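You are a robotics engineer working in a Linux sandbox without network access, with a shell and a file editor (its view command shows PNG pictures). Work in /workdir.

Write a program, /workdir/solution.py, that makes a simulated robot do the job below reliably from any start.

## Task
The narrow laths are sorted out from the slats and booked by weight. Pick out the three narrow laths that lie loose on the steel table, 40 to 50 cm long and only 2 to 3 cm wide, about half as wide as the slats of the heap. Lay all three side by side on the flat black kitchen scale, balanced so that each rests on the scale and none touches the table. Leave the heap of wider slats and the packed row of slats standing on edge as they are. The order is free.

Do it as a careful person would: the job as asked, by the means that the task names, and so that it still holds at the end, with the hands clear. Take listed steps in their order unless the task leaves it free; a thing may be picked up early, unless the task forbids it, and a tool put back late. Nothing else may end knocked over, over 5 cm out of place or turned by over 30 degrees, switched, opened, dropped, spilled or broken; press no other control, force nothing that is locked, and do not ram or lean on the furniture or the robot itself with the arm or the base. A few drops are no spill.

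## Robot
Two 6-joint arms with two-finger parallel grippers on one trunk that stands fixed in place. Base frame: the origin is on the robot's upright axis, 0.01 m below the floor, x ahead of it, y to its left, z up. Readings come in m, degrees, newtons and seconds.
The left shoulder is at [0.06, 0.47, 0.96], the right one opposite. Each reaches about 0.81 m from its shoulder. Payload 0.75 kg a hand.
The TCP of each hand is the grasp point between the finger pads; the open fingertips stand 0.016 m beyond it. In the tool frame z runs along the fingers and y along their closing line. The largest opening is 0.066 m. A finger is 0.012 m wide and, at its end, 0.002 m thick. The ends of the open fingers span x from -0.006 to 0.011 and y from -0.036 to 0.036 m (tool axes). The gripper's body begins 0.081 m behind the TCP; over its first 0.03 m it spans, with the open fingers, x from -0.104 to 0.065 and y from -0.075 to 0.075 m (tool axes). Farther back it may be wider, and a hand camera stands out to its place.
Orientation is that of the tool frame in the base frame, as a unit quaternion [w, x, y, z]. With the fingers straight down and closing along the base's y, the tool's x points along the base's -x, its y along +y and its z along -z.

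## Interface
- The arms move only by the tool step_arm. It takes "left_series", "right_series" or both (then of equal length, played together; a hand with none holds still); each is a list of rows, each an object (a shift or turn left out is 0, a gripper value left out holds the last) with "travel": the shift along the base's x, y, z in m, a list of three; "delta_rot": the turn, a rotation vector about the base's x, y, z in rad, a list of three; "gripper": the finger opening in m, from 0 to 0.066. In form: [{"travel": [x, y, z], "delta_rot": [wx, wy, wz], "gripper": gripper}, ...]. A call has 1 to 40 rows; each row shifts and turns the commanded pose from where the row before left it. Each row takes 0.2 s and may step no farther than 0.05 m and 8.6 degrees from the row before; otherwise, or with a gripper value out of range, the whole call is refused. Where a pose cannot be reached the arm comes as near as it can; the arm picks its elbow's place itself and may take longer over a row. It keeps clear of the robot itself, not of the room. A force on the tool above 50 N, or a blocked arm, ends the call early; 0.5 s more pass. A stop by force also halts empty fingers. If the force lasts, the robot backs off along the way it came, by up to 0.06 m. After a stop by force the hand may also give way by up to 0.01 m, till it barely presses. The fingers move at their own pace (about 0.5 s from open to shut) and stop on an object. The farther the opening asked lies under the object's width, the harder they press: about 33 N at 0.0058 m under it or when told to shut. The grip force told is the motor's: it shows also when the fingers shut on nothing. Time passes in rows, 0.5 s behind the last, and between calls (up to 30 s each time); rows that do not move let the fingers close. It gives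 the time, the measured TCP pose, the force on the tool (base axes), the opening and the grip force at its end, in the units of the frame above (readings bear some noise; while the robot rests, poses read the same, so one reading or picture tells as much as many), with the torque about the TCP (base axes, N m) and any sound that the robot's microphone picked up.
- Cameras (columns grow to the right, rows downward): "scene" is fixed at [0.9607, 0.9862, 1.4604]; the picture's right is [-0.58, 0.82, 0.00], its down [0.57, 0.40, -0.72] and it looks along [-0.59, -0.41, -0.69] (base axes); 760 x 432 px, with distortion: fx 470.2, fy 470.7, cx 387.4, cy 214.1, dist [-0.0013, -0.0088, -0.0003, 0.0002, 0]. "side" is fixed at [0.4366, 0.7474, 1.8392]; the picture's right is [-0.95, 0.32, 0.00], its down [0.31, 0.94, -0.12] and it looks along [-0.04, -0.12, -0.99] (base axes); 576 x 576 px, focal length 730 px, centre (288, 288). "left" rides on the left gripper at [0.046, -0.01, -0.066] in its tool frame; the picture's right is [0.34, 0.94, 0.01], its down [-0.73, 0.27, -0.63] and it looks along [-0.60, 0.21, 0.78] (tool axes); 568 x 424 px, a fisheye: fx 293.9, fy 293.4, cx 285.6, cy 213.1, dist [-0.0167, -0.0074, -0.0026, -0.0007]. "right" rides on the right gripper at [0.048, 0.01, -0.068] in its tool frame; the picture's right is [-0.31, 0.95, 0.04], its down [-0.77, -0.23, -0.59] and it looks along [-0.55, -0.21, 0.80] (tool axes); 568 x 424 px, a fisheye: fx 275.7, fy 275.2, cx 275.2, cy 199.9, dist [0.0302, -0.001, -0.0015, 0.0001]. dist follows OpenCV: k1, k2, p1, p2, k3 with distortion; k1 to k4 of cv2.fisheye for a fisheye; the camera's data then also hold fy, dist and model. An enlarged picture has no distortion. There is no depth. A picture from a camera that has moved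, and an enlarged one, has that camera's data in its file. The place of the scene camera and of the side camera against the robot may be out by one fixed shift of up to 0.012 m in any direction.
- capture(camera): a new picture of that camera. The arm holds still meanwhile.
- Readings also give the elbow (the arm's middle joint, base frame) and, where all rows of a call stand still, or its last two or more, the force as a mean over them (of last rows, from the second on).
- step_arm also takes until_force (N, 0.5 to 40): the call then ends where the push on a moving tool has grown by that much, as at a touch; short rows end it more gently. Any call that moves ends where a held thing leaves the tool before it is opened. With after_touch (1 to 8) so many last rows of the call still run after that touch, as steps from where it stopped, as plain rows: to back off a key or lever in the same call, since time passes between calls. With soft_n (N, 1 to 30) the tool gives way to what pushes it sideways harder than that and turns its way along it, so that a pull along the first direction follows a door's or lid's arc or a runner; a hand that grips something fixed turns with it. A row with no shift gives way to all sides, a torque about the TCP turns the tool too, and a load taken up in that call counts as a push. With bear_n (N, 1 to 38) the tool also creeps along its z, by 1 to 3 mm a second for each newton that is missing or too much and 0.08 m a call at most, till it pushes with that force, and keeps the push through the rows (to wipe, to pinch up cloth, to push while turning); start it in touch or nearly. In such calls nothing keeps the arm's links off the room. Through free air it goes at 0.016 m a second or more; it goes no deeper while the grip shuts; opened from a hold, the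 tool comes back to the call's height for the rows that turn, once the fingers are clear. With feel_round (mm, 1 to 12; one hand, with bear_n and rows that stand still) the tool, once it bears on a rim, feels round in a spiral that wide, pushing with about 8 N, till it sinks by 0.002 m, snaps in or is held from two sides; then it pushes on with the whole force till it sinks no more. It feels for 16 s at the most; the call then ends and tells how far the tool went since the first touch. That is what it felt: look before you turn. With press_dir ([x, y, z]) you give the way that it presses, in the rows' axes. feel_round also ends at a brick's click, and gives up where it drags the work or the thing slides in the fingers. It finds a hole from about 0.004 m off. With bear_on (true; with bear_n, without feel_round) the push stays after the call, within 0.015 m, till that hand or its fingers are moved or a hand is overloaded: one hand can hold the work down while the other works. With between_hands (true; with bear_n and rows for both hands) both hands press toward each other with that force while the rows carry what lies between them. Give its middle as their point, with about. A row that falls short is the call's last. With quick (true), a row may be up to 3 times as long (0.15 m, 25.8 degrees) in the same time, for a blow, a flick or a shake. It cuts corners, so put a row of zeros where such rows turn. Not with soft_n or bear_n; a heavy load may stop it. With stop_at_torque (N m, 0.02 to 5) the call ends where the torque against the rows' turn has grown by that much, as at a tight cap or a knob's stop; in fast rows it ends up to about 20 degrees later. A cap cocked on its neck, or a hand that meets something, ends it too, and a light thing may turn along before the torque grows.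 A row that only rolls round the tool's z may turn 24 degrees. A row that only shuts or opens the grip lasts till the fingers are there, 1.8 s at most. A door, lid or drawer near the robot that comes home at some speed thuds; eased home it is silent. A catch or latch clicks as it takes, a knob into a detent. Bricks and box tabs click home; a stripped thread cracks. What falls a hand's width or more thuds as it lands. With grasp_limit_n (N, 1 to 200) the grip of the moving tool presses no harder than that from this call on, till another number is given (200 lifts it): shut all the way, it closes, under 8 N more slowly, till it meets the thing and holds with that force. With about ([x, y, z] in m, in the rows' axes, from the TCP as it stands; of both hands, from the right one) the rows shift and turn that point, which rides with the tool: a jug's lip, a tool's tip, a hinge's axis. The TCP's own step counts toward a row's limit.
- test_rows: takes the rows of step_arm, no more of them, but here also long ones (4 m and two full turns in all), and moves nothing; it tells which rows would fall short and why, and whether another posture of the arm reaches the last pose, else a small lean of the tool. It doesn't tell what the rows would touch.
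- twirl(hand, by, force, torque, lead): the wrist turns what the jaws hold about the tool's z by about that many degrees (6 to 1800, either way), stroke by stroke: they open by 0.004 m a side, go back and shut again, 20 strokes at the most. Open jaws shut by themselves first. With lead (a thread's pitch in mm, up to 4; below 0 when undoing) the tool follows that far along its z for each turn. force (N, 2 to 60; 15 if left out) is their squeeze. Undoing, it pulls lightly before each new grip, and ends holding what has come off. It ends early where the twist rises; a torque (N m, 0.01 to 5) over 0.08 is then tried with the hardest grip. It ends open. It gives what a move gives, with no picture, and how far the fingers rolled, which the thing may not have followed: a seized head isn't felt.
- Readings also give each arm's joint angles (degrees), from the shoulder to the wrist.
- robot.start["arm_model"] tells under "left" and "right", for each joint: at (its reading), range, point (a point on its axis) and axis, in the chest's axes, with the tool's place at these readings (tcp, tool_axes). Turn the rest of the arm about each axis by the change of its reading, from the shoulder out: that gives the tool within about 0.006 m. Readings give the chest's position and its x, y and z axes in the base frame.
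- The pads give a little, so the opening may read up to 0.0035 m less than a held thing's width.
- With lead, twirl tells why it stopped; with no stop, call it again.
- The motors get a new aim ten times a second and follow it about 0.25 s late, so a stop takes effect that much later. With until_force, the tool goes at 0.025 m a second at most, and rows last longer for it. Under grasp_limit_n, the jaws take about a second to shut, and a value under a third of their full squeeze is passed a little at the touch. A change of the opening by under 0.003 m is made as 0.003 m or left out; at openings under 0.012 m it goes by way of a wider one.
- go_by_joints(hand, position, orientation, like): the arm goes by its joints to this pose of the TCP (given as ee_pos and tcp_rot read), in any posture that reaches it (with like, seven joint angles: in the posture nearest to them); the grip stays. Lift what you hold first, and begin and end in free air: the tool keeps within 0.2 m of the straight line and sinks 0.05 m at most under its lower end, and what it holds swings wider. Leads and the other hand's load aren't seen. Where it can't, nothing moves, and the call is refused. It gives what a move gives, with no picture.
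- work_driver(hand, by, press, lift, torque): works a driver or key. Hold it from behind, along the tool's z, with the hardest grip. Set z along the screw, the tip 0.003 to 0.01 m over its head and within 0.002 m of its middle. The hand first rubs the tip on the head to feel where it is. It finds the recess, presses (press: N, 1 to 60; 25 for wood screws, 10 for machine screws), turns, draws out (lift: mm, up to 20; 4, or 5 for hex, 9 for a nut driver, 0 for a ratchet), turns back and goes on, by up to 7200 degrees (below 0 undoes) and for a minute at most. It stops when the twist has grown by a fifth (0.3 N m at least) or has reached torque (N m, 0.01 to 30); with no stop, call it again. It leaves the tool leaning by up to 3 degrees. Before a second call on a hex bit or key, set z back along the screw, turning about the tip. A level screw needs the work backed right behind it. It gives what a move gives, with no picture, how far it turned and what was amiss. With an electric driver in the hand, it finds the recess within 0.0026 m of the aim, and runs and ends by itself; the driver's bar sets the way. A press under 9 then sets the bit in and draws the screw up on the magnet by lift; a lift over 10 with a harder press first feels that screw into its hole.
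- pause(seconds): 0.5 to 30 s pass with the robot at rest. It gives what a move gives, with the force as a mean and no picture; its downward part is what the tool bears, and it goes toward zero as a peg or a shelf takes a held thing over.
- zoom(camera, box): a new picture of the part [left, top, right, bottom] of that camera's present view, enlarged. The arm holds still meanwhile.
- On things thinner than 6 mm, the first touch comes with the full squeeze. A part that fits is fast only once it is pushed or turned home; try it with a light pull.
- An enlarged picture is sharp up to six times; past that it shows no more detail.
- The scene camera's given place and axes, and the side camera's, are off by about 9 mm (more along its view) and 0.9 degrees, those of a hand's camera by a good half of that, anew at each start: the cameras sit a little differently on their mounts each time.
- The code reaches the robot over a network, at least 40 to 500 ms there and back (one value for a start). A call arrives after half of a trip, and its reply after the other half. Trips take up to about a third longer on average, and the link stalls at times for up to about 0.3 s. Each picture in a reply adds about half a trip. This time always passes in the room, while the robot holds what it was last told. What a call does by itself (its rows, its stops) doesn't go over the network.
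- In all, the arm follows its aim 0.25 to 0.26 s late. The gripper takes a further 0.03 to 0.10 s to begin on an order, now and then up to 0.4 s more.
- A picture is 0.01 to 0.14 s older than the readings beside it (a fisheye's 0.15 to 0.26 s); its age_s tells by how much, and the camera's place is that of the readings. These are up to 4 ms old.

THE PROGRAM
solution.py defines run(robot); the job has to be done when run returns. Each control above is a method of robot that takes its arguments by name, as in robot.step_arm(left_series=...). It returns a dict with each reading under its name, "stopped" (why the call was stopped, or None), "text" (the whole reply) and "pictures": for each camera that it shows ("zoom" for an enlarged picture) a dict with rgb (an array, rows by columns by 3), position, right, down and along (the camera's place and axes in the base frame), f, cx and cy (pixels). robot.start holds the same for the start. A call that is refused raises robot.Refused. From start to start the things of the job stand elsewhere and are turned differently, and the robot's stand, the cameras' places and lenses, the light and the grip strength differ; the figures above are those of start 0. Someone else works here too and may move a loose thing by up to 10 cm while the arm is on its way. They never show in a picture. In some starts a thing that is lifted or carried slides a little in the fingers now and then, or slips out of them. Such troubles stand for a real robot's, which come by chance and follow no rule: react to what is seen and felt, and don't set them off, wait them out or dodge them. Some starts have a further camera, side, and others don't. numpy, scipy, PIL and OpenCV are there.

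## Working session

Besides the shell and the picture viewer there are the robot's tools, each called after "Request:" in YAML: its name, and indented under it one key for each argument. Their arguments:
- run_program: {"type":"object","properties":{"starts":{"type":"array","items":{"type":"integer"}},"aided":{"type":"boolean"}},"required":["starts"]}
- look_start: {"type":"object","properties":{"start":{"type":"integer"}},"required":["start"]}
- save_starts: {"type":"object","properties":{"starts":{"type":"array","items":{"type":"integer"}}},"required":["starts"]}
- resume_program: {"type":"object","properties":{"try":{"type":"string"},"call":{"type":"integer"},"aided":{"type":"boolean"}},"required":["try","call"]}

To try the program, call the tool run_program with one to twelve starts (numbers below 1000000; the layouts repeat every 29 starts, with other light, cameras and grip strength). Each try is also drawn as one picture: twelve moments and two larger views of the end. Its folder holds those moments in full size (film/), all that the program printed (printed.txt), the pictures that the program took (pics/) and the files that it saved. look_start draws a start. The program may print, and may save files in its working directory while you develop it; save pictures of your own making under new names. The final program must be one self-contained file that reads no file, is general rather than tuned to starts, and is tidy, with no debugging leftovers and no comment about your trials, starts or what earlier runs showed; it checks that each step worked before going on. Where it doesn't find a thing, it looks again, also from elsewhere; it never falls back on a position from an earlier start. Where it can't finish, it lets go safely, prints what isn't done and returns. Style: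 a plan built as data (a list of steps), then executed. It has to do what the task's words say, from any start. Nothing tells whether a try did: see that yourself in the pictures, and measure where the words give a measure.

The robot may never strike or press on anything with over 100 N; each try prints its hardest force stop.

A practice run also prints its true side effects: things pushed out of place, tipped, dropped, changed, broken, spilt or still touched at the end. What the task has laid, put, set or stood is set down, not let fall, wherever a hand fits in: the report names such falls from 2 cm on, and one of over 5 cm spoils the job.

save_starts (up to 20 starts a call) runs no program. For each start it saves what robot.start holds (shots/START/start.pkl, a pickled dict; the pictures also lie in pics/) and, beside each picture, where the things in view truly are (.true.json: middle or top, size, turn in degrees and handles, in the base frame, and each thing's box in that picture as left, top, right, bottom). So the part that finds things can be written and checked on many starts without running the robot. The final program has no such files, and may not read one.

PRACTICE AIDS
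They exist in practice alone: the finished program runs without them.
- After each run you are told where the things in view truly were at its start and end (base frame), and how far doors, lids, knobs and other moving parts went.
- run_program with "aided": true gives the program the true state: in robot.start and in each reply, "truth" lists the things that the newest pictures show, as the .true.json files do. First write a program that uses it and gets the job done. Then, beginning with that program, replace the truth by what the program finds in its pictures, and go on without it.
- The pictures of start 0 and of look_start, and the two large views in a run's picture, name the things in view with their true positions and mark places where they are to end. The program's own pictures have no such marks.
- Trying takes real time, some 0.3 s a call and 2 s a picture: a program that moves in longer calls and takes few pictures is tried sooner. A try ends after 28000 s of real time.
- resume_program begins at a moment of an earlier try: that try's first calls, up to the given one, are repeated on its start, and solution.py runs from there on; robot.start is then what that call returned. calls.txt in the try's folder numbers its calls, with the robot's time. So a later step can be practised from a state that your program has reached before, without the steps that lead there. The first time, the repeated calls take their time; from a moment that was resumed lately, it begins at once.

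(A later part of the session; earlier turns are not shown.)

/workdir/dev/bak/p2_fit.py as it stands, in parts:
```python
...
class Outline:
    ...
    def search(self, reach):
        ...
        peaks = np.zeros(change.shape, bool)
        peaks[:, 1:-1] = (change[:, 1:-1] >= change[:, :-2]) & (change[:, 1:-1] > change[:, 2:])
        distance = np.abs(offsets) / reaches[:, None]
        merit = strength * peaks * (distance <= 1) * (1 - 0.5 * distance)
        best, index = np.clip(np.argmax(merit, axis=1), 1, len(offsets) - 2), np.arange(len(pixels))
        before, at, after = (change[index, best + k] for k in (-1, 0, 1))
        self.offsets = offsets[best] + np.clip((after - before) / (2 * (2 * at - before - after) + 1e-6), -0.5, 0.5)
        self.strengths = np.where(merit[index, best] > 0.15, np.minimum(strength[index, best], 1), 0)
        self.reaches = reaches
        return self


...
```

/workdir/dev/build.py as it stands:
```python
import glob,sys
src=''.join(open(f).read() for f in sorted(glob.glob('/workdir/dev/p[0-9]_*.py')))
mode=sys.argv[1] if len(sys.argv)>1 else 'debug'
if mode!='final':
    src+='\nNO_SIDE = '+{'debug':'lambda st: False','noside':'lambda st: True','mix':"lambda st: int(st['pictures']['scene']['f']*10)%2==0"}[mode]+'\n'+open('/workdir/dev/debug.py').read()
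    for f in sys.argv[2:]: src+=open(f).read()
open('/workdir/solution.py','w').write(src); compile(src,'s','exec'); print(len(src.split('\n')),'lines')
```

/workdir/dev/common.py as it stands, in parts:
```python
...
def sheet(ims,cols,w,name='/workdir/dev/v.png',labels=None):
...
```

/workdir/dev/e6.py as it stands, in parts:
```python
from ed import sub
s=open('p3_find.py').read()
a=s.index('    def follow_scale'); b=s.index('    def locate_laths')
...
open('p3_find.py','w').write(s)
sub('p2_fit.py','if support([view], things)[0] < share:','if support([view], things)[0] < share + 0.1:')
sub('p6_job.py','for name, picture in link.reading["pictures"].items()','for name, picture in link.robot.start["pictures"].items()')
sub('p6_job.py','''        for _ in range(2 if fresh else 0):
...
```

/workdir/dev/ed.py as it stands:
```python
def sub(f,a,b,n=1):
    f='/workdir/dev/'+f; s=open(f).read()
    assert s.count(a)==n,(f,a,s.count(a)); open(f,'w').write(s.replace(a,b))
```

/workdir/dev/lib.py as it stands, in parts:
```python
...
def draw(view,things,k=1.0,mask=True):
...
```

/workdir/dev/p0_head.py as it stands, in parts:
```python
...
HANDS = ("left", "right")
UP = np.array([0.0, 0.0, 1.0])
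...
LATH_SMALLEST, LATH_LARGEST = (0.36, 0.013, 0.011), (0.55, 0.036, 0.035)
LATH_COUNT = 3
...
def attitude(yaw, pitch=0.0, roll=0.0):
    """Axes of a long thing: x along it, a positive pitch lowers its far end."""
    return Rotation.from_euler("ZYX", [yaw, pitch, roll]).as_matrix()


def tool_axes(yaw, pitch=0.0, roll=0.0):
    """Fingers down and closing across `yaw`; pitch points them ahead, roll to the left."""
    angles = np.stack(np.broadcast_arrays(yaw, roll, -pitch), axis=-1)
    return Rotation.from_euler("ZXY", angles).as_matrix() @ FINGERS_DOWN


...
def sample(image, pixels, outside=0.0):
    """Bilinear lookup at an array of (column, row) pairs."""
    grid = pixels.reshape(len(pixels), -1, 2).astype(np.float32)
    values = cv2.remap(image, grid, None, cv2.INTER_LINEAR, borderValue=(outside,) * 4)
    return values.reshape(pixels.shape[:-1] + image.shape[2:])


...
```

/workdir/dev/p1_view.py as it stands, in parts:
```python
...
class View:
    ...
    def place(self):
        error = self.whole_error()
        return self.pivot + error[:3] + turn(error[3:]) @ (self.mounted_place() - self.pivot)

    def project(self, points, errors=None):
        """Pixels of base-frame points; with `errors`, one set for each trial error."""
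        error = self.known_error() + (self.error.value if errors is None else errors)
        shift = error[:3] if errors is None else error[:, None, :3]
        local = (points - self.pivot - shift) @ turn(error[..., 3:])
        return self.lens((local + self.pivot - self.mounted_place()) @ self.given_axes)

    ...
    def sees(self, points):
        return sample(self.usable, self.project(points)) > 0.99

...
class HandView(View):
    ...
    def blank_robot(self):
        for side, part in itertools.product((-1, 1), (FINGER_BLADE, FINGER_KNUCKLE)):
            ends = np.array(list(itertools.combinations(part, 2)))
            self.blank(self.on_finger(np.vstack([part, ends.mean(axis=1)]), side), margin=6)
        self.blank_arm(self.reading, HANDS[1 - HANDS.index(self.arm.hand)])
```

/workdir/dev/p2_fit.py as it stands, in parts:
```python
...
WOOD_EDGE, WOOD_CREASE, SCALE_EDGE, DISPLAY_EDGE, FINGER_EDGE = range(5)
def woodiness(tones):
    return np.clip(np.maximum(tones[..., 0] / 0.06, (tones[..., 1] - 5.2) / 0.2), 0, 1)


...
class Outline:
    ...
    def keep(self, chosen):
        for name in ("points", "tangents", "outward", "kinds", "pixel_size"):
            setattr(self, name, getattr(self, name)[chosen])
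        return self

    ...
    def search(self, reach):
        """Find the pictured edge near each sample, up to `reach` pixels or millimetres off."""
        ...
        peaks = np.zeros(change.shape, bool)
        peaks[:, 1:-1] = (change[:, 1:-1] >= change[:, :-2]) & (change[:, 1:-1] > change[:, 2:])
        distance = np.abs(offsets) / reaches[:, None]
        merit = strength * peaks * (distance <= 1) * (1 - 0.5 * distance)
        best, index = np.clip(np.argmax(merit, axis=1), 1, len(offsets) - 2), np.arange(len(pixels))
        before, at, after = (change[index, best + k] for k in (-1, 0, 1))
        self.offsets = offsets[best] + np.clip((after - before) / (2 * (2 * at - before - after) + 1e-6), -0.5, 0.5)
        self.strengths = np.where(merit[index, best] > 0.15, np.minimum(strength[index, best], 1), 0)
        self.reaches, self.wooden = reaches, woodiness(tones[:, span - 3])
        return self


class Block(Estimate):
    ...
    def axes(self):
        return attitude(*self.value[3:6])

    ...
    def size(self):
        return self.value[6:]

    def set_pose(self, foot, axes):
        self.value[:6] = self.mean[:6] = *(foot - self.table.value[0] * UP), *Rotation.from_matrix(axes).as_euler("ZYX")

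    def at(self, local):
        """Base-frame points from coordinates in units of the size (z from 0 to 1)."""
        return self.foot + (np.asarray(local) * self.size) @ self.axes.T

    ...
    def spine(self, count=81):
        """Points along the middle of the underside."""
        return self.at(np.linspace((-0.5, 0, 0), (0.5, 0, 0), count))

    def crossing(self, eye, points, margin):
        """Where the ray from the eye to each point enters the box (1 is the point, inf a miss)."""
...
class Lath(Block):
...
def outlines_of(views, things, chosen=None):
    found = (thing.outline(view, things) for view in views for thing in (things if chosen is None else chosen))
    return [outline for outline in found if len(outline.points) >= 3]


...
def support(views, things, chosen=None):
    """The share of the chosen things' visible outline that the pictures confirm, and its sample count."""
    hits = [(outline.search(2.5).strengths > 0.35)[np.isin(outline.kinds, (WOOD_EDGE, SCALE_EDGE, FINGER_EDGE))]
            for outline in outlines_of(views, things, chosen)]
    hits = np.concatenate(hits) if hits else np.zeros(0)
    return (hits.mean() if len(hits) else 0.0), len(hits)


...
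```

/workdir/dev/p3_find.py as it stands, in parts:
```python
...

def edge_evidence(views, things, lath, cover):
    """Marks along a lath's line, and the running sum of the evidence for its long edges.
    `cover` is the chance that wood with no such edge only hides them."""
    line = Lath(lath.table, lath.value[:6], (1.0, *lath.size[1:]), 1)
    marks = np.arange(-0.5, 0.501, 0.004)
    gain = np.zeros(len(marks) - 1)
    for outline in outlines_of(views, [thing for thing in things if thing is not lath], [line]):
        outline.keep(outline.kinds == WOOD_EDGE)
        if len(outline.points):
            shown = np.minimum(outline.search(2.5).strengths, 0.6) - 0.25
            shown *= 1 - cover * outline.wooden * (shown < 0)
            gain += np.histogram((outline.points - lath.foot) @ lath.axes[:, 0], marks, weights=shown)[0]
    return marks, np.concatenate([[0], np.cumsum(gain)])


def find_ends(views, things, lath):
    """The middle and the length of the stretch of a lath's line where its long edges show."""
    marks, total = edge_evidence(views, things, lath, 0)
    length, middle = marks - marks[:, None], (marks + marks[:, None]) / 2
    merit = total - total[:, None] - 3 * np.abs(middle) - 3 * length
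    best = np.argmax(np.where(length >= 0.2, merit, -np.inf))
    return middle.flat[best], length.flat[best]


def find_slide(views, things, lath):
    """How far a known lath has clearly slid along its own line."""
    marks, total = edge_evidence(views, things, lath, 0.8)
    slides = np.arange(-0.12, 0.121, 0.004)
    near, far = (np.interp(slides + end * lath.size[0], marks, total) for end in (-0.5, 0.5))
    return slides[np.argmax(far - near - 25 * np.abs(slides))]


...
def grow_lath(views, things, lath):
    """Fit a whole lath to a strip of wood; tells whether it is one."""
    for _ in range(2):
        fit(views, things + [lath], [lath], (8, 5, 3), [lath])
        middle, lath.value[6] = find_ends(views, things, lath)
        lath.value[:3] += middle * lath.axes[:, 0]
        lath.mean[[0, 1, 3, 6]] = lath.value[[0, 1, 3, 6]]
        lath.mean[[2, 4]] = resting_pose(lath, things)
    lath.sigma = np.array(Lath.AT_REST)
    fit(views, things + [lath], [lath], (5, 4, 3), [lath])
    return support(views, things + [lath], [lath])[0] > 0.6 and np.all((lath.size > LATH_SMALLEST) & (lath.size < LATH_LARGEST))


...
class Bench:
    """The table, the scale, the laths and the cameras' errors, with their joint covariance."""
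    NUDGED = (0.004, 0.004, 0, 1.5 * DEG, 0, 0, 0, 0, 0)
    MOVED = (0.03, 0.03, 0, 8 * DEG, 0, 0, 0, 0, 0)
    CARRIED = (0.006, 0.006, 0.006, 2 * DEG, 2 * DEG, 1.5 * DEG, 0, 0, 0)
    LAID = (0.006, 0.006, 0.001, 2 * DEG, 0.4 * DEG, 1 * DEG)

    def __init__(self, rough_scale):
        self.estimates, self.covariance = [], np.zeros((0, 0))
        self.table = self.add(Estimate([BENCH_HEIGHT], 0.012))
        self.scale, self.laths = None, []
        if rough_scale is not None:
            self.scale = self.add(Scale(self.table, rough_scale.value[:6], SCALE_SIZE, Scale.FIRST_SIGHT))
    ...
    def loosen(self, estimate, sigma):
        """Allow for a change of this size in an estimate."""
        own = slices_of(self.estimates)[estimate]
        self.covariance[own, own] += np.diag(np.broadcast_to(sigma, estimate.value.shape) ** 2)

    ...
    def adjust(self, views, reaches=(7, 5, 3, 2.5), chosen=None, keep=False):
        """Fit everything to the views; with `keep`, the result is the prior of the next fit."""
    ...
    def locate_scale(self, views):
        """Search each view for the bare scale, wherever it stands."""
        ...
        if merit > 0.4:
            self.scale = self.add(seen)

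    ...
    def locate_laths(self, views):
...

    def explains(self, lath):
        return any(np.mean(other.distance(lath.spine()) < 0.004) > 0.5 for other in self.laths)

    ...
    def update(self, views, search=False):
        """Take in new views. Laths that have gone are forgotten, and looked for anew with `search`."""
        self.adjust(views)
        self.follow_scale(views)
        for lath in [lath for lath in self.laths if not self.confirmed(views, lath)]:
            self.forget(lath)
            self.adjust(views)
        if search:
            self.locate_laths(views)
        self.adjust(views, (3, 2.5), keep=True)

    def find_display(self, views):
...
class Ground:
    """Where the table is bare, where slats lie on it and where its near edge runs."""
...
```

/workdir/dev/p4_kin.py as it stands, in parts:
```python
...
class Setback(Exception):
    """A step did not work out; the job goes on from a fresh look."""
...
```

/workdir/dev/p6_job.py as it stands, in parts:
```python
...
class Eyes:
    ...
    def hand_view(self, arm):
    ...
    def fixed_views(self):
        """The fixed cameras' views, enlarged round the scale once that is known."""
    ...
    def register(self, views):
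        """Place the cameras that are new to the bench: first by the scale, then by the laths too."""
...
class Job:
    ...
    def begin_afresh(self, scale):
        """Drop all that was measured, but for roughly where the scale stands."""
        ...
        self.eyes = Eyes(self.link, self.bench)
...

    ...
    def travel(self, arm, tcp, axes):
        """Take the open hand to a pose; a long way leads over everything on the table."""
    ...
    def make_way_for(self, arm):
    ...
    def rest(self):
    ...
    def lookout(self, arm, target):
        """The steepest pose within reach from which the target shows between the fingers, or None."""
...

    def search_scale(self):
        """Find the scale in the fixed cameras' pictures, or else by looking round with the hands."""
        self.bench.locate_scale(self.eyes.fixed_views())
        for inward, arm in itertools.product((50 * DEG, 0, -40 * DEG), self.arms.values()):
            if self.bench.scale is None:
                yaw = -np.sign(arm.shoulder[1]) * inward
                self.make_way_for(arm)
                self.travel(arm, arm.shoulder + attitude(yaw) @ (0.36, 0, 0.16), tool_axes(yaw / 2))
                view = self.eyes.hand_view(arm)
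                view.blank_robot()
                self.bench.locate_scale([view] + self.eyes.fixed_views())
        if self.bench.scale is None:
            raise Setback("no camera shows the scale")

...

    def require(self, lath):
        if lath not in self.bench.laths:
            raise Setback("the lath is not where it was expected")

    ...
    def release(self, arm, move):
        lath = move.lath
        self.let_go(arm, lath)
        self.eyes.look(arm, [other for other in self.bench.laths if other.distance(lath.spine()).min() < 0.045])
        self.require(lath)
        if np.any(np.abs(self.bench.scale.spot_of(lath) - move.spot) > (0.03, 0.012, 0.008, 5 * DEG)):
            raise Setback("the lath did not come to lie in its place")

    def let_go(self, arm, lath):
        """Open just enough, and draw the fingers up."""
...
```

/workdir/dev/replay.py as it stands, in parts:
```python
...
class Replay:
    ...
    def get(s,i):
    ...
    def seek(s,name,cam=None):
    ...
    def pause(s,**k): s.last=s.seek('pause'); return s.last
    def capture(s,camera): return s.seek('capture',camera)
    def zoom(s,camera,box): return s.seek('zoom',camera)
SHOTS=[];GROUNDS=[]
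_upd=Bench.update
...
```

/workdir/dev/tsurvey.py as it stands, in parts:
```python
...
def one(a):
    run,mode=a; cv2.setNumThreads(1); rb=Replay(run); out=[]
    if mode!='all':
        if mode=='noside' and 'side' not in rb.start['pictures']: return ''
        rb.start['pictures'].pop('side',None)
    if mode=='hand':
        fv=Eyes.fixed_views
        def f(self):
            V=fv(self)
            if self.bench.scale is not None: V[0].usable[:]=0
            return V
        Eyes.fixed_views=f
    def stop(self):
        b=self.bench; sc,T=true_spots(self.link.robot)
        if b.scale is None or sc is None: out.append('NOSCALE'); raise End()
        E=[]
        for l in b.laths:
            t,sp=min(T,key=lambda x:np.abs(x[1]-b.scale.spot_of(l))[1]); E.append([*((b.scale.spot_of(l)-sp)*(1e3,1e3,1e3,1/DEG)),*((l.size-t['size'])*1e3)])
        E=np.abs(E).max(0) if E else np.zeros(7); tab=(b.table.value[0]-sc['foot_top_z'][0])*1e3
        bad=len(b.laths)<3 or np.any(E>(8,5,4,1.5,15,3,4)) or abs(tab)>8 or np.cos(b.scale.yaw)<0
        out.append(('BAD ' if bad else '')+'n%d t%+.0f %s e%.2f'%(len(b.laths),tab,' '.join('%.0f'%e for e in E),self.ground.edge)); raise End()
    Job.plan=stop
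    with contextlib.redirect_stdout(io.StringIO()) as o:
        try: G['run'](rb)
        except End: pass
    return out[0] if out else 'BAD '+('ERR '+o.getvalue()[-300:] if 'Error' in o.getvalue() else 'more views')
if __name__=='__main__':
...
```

```bash
cd /workdir/dev; sed -i "s/sc,T=true_spots/sc,T=G['true_spots']/; s/o.getvalue()\[-300:\]/o.getvalue().strip().split('\\\\n')[-1][:60]/" tsurvey.py
python - <<'E'
from ed import sub
sub('replay.py',"    def capture(s,camera): return s.seek('capture',camera)","""    def capture(s,camera):
        if camera in HANDS: return s.seek('capture',camera)
        return s.get(min((i for i,c in enumerate(s.log) if c[0]=='capture' and c[1]['camera']==camera),key=lambda i:abs(i-s.i))) if s.i else s.seek('capture',camera)""")
E
time ALL=1 OMP_NUM_THREADS=1 python tsurvey.py '00[78]*' | cut -c1-200 | head -20
```

```text
007_start0 n3 t-5 1 3 1 1 1 2 1 e-0.20 | n3 t-6 4 2 1 1 4 1 1 e-0.20 | BAD n3 t-8 34 3 1 1 67 1 1 e-0.20
007_start1 n3 t+2 3 1 1 1 1 1 1 e-0.20 | n3 t-0 4 0 1 1 5 1 1 e-0.20 | n3 t-3 2 3 1 1 8 0 1 e-0.20
007_start15 n3 t-2 1 3 1 0 3 1 1 e-0.19 | n3 t-2 1 3 0 1 5 0 1 e-0.19 | n3 t-4 2 4 1 0 8 1 1 e-0.20
007_start19 n3 t-1 8 2 2 1 11 2 1 e-0.20 | BAD n3 t-2 16 3 1 0 29 0 1 e-0.20 | BAD n3 t-3 598 109 1 15 23 4 5 e-0.21
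007_start20 n3 t-2 1 1 1 1 1 1 1 e-0.20 | BAD n3 t-4 24 3 1 1 52 2 1 e-0.20 | BAD n3 t-5 6 3 1 1 21 1 1 e-0.20
007_start22 n3 t-2 0 2 1 0 2 1 1 e-0.21 | n3 t-1 3 2 1 0 8 2 1 e-0.21 | BAD n3 t-1 34 3 1 0 66 2 1 e-0.21
008_start40 n3 t-4 2 3 1 0 2 1 1 e-0.19 |  | BAD n3 t-2 34 3 1 0 69 1 1 e-0.19
008_start41 n3 t-3 1 2 1 0 3 0 1 e-0.20 | n3 t-3 1 3 1 0 5 0 0 e-0.20 | BAD n3 t+1 32 2 1 0 65 1 1 e-0.19
008_start42 n3 t-4 1 3 1 1 2 1 1 e-0.20 | n3 t-5 3 4 1 1 3 1 1 e-0.20 | n3 t-2 2 3 1 1 4 0 1 e-0.20
008_start43 n3 t+2 1 1 0 0 6 2 1 e-0.19 | n3 t-3 3 2 1 0 2 0 1 e-0.19 | n3 t-1 4 3 1 0 7 0 1 e-0.20
008_start44 n3 t-1 1 0 1 0 3 0 1 e-0.19 | n3 t-3 1 2 1 0 2 0 1 e-0.19 | n3 t-4 3 3 1 1 8 1 1 e-0.20
008_start45 BAD more views |  | BAD more views
008_start47 n3 t+1 1 1 1 0 4 1 1 e-0.20 | n3 t+1 3 1 1 1 8 1 1 e-0.21 | n3 t-7 2 4 1 0 5 1 1 e-0.21
008_start53 n3 t-3 1 2 1 0 2 1 1 e-0.20 | n3 t-1 4 4 1 0 3 2 1 e-0.20 | BAD n3 t-5 28 7 1 0 58 3 2 e-0.20
14 runs
real	0m50.033s
user	1m29.922s
sys	0m7.317s
```

```bash
cd /workdir/dev; cat > t28.py <<'E'
from tsurvey import *
def show(a):
    out=[]
    def upd(self,views,*x,**k):
        r=replay._upd(self,views,*x,**k); out.extend((a[0][4:]+a[1],draw(v,self.things)) for v in views if v.usable.any()); return r
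    Bench.update=upd; print(one(a)); return out
with Pool(2,maxtasksperchild=1) as p: S=sum(p.map(show,[tuple(a.split(':')) for a in sys.argv[1:]],1),[])
sheet([s[1] for s in S],4,440,labels=[s[0] for s in S])
E
python t28.py 007_start20:noside 007_start19:hand 007_start0:hand 008_start45:all
```

```text
BAD n3 t-3 598 109 1 15 23 4 5 e-0.21
BAD n3 t-4 24 3 1 1 52 2 1 e-0.20
BAD n3 t-8 34 3 1 1 67 1 1 e-0.20
BAD more views
```

View /workdir/dev/v.png

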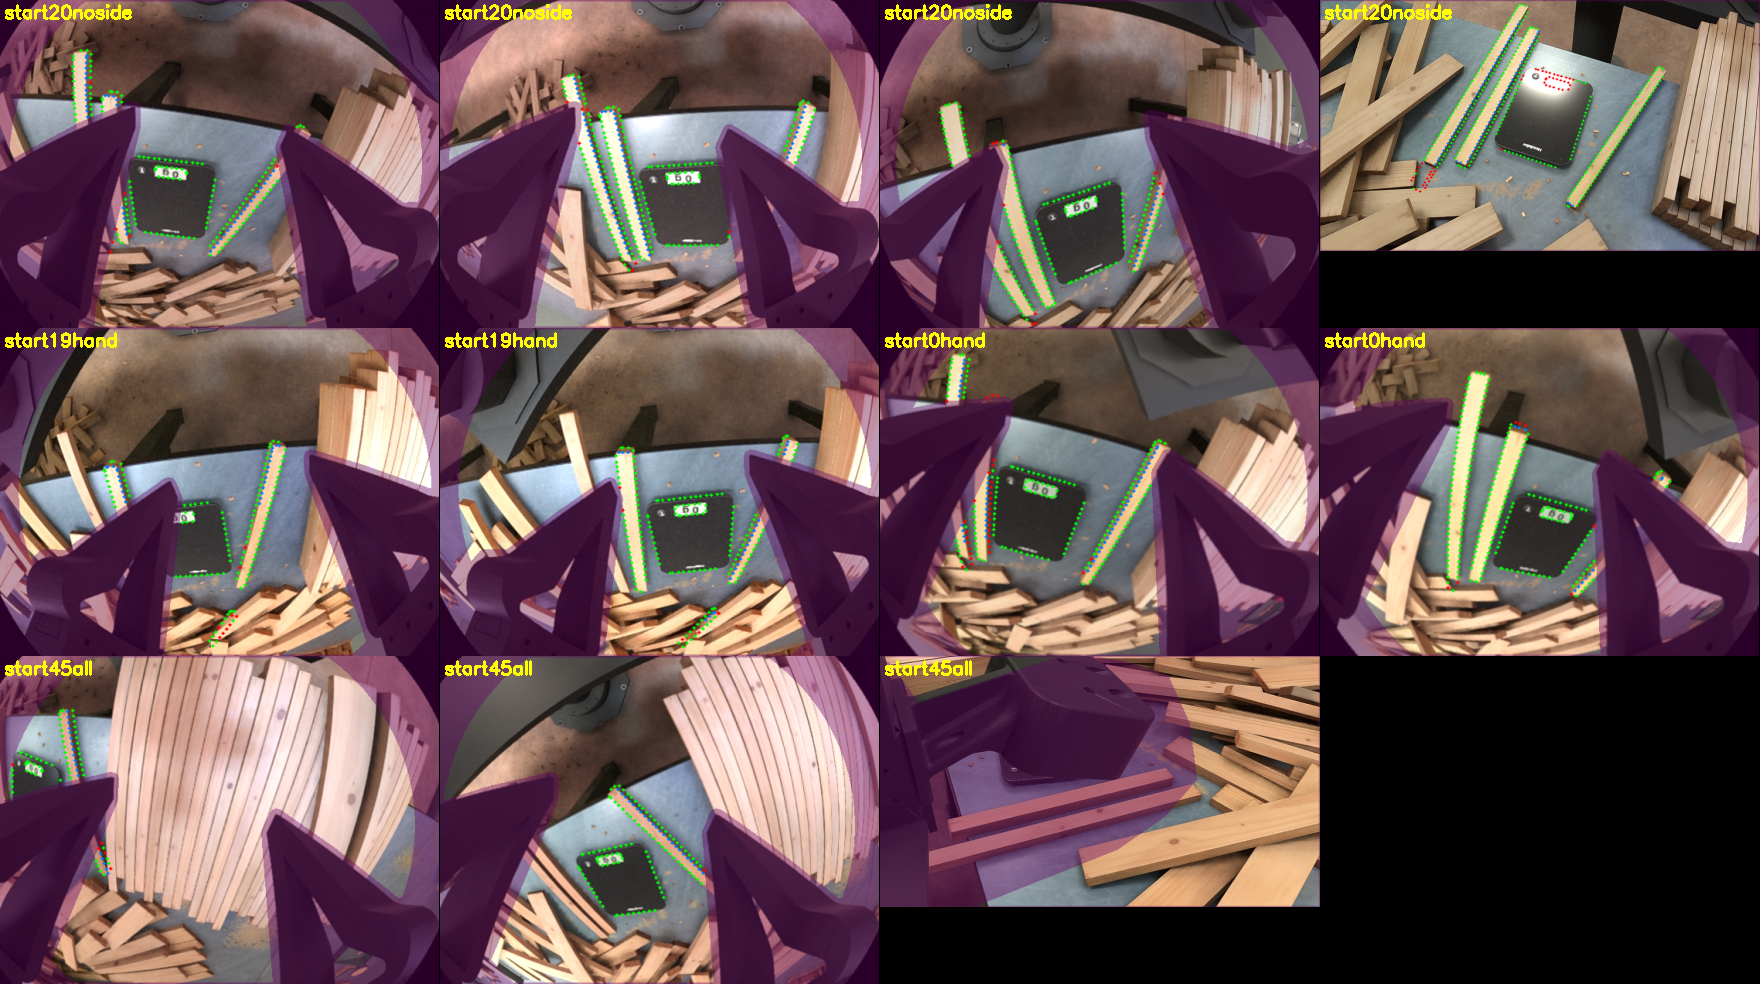

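```bash
cd /workdir/dev; cat > e7.py <<'E'
from ed import sub
s=open('p3_find.py').read()
a=s.index('def edge_evidence'); b=s.index('def find_ends')
s=s[:a]+'''def wood_seen(view, points, things):
    """For each point: 1 where the view shows wood, -1 where it shows something else, 0 where it is hidden."""
    clear = view.sees(points)
    for thing in things:
        clear &= thing.crossing(view.place(), points, 0.002) > (1 if isinstance(thing, Scale) else 10)
    return clear * np.sign(woodiness(sample(view.tones, view.project(points))) - 0.4)


def evidence_along(views, things, lath, absence):
    """Marks along a lath's line, and the running sum of the evidence for it. A missing edge counts by `absence`."""
    line = Lath(lath.table, lath.value[:6], (1.0, *lath.size[1:]), 1)
    marks, others = np.arange(-0.5, 0.501, 0.004), [thing for thing in things if thing is not lath]
    top = line.at((marks[:-1, None] + 0.002) * (1, 0, 0) + UP)
    gain = sum(0.3 * np.minimum(wood_seen(view, top, others), 0) for view in views)
    for outline in outlines_of(views, others, [line]):
        outline.keep(outline.kinds == WOOD_EDGE)
        if len(outline.points):
            shown = np.clip(outline.search(2.5).strengths - 0.25, -absence, 0.35)
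            gain += np.histogram((outline.points - lath.foot) @ lath.axes[:, 0], marks, weights=shown)[0]
    return marks, np.concatenate([[0], np.cumsum(gain)])


'''+s[b:]
open('p3_find.py','w').write(s)
sub('p3_find.py','edge_evidence(views, things, lath, 0)','evidence_along(views, things, lath, 0.25)')
sub('p3_find.py','edge_evidence(views, things, lath, 0.8)','evidence_along(views, things, lath, 0.05)')
sub('p2_fit.py','self.reaches, self.wooden = reaches, woodiness(tones[:, span - 3])','self.reaches = reaches')
sub('p3_find.py','''    return support(views, things + [lath], [lath])[0] > 0.6 and np.all((lath.size > LATH_SMALLEST) & (lath.size < LATH_LARGEST))''','''    flanks = np.vstack([lath.spine(21) + side * (lath.size[1] / 2 + 0.012) * lath.axes[:, 1] for side in (-1, 1)])
    beside = np.concatenate([wood_seen(view, flanks, things + [lath]) for view in views])
    return (support(views, things + [lath], [lath])[0] > 0.6 and np.sum(beside < 0) > 0.5 * np.sum(beside > 0)
            and np.all((lath.size > LATH_SMALLEST) & (lath.size < LATH_LARGEST)))''')
sub('p3_find.py','"""Fit a whole lath to a strip of wood; tells whether it is one."""','"""Fit a whole lath to a strip of wood; tells whether it is a narrow lath that lies loose."""')
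sub('replay.py',"if s.i else s.seek('capture',camera)","")
E
python e7.py;  time ALL=1 OMP_NUM_THREADS=1 python tsurvey.py '00[78]*' | cut -c1-200 | head -20
```

```text
007_start0 n3 t-5 1 3 1 1 2 2 1 e-0.20 | n3 t-6 4 2 1 1 4 1 1 e-0.20 | BAD n3 t-8 34 3 1 1 67 1 1 e-0.20
007_start1 n3 t+2 3 1 1 1 1 1 1 e-0.20 | n3 t+0 4 0 1 1 5 1 1 e-0.20 | n3 t-2 2 3 1 1 7 0 1 e-0.20
007_start15 n3 t-2 1 3 1 0 3 1 1 e-0.19 | n3 t-2 1 3 0 1 5 0 1 e-0.19 | n3 t-4 2 3 1 0 7 1 1 e-0.20
007_start19 n3 t-1 8 2 2 1 11 2 1 e-0.20 | BAD n3 t-2 16 3 1 0 29 0 1 e-0.20 | BAD n3 t-4 49 4 1 0 99 1 1 e-0.21
007_start20 n3 t-2 1 1 1 1 1 1 1 e-0.20 | n3 t-4 3 2 1 1 2 2 0 e-0.20 | n3 t-5 3 3 1 1 8 1 1 e-0.20
007_start22 n3 t-0 0 2 1 0 3 1 1 e-0.21 | n3 t-1 1 3 1 0 1 2 1 e-0.21 | n3 t-2 2 4 1 0 3 2 1 e-0.21
008_start40 n3 t-4 2 3 1 0 2 1 1 e-0.19 |  | n3 t-2 3 3 1 0 9 1 1 e-0.19
008_start41 n3 t-3 1 2 1 0 2 0 1 e-0.19 | n3 t-4 1 3 1 0 5 0 0 e-0.20 | n3 t+0 2 2 1 0 4 0 1 e-0.19
008_start42 n3 t-4 1 3 1 1 2 1 1 e-0.20 | n3 t-5 3 4 1 1 3 1 1 e-0.20 | n3 t-2 2 3 1 1 3 0 1 e-0.20
008_start43 n3 t+2 1 1 0 0 7 2 1 e-0.19 | n3 t-3 3 2 1 0 2 0 1 e-0.19 | n3 t-1 3 2 1 0 5 0 1 e-0.20
008_start44 n3 t-1 1 0 1 0 3 0 1 e-0.19 | n3 t-2 1 1 1 0 1 0 1 e-0.19 | n3 t-3 2 3 1 0 6 1 1 e-0.19
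008_start45 BAD more views |  | BAD more views
008_start47 n3 t+1 1 0 1 0 4 1 1 e-0.20 | n3 t+1 3 1 1 1 8 1 1 e-0.21 | n3 t-6 1 3 1 0 3 1 1 e-0.21
008_start53 n3 t-3 1 2 1 0 2 1 1 e-0.20 | n3 t-1 4 4 1 0 3 2 1 e-0.20 | BAD n3 t-4 28 7 1 0 57 3 2 e-0.20
14 runs
real	0m54.357s
user	1m37.637s
sys	0m8.084s
```

```bash
cd /workdir/dev; cat > e8.py <<'E'
from ed import sub
s=open('p6_job.py').read()
a=s.index('    def search_scale'); b=s.index('    def require')
s=s[:a]+'''    def look_round(self, poses):
        """The hand cameras' views from these (arm, pose) pairs; the arms are drawn back afterwards."""
        views = []
        for arm, pose in poses:
            if pose is not None:
                self.make_way_for(arm)
                self.travel(arm, *pose)
                views.append(self.eyes.hand_view(arm))
        for view in views:
            view.blank_robot()
        self.rest()
        return views

    def search_scale(self):
        """Find the scale in the fixed cameras' pictures, or else by looking round with the hands."""
        if not self.idle_rounds:
            self.bench.locate_scale(self.eyes.fixed_views())
        if self.bench.scale is None:
            views = self.look_round((arm, (arm.shoulder + attitude(yaw) @ (0.38, 0, 0.16), tool_axes(yaw / 2)))
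                                    for arm in self.arms.values() for yaw in np.sign(arm.shoulder[1]) * np.radians([20, -25, -60]))
            self.bench.locate_scale(views + self.eyes.fixed_views())
        if self.bench.scale is None:
            raise Setback("no camera shows the scale")

    def survey(self):
        """Look over both sides of the scale, and farther round it while laths are missing."""
        bench, hand_views = self.bench, []
        variation = attitude(2.4 * self.idle_rounds) @ (min(0.015 * self.idle_rounds, 0.045), 0, 0)
        if bench.scale is None:
            self.search_scale()
        for spots in ([(0, 0.075), (0, -0.08)], [(0, 0), (-0.08, 0.2), (-0.08, -0.2)]):
            targets = [bench.scale.foot + attitude(bench.scale.heading) @ (*spot, 0) + variation for spot in spots]
            hand_views += self.look_round((arm, self.lookout(arm, target)) for arm in self.arms.values() for target in targets)
            views = hand_views + self.eyes.fixed_views()
            self.eyes.register(views)
            for thing in bench.things:
                bench.loosen(thing, Bench.NUDGED)
            bench.update(views, search=True)
            if len(bench.laths) == LATH_COUNT:
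                break
        if not bench.laths and support(views, bench.things)[0] < 0.6:
            self.begin_afresh(None)
            raise Setback("what was taken for the scale is something else")
        self.ground = Ground(views, bench.things)

'''+s[b:]
open('p6_job.py','w').write(s)
sub('p6_job.py','''            raise Setback("the lath did not come to lie in its place")
''','''            raise Setback("the lath did not come to lie in its place")
        self.idle_rounds = 0
''')
E
python e8.py; python t28.py 007_start19:noside; python - <<'E'
import cv2
im=cv2.imread('/workdir/dev/v.png'); cv2.imwrite('/workdir/dev/v.png',im[:,:1320])
E
```

```text
BAD n3 t-2 16 3 1 0 29 0 1 e-0.20
```

View /workdir/dev/v.png

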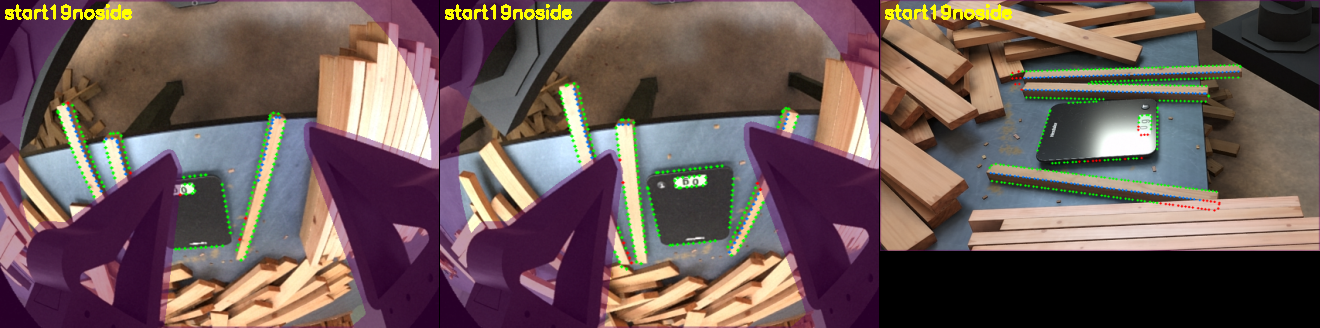

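```bash
cd /workdir/dev; cat > e9.py <<'E'
from ed import sub
sub('p3_find.py','''            self.locate_laths(views)
        self.adjust(views, (3, 2.5), keep=True)''','''            self.locate_laths(views)
            self.measure_lengths(views)
        self.adjust(views, (3, 2.5), keep=True)''')
sub('p3_find.py','''    def explains(self''','''    def measure_lengths(self, views):
        for lath in self.laths:
            middle, length = find_ends(views, self.things, lath)
            if abs(length - lath.size[0]) > 0.015 and LATH_SMALLEST[0] < length < LATH_LARGEST[0]:
                lath.set_pose(lath.foot + middle * lath.axes[:, 0], lath.axes)
                lath.value[6] = lath.mean[6] = length
                self.loosen(lath, self.STRETCHED)

    def explains(self''')
sub('p3_find.py','''    CARRIED = (''','''    STRETCHED = (0.005, 0.005, 0, 0, 0, 0, 0.008, 0, 0)
    CARRIED = (''')
E
python e9.py; time OMP_NUM_THREADS=1 python tsurvey.py '00[78]*' | cut -c1-200 | head -20; python build.py noside
```

```text
007_start0 n3 t-5 1 3 1 1 2 2 1 e-0.20 | n3 t-6 4 2 1 1 4 1 1 e-0.20 | BAD n3 t-8 34 3 1 1 67 1 1 e-0.20
007_start19 n3 t-1 8 2 2 1 11 2 1 e-0.20 | BAD n3 t-2 16 3 1 0 29 0 1 e-0.20 | BAD n3 t-4 50 4 1 0 99 1 1 e-0.21
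008_start45 BAD more views |  | BAD more views
008_start53 n3 t-3 1 2 1 0 2 1 1 e-0.20 | BAD n3 t-1 8 4 1 0 13 2 1 e-0.20 | BAD n3 t-4 28 7 1 0 57 3 2 e-0.20
14 runs
1734 lines
real	0m52.126s
user	1m34.099s
sys	0m7.393s
```

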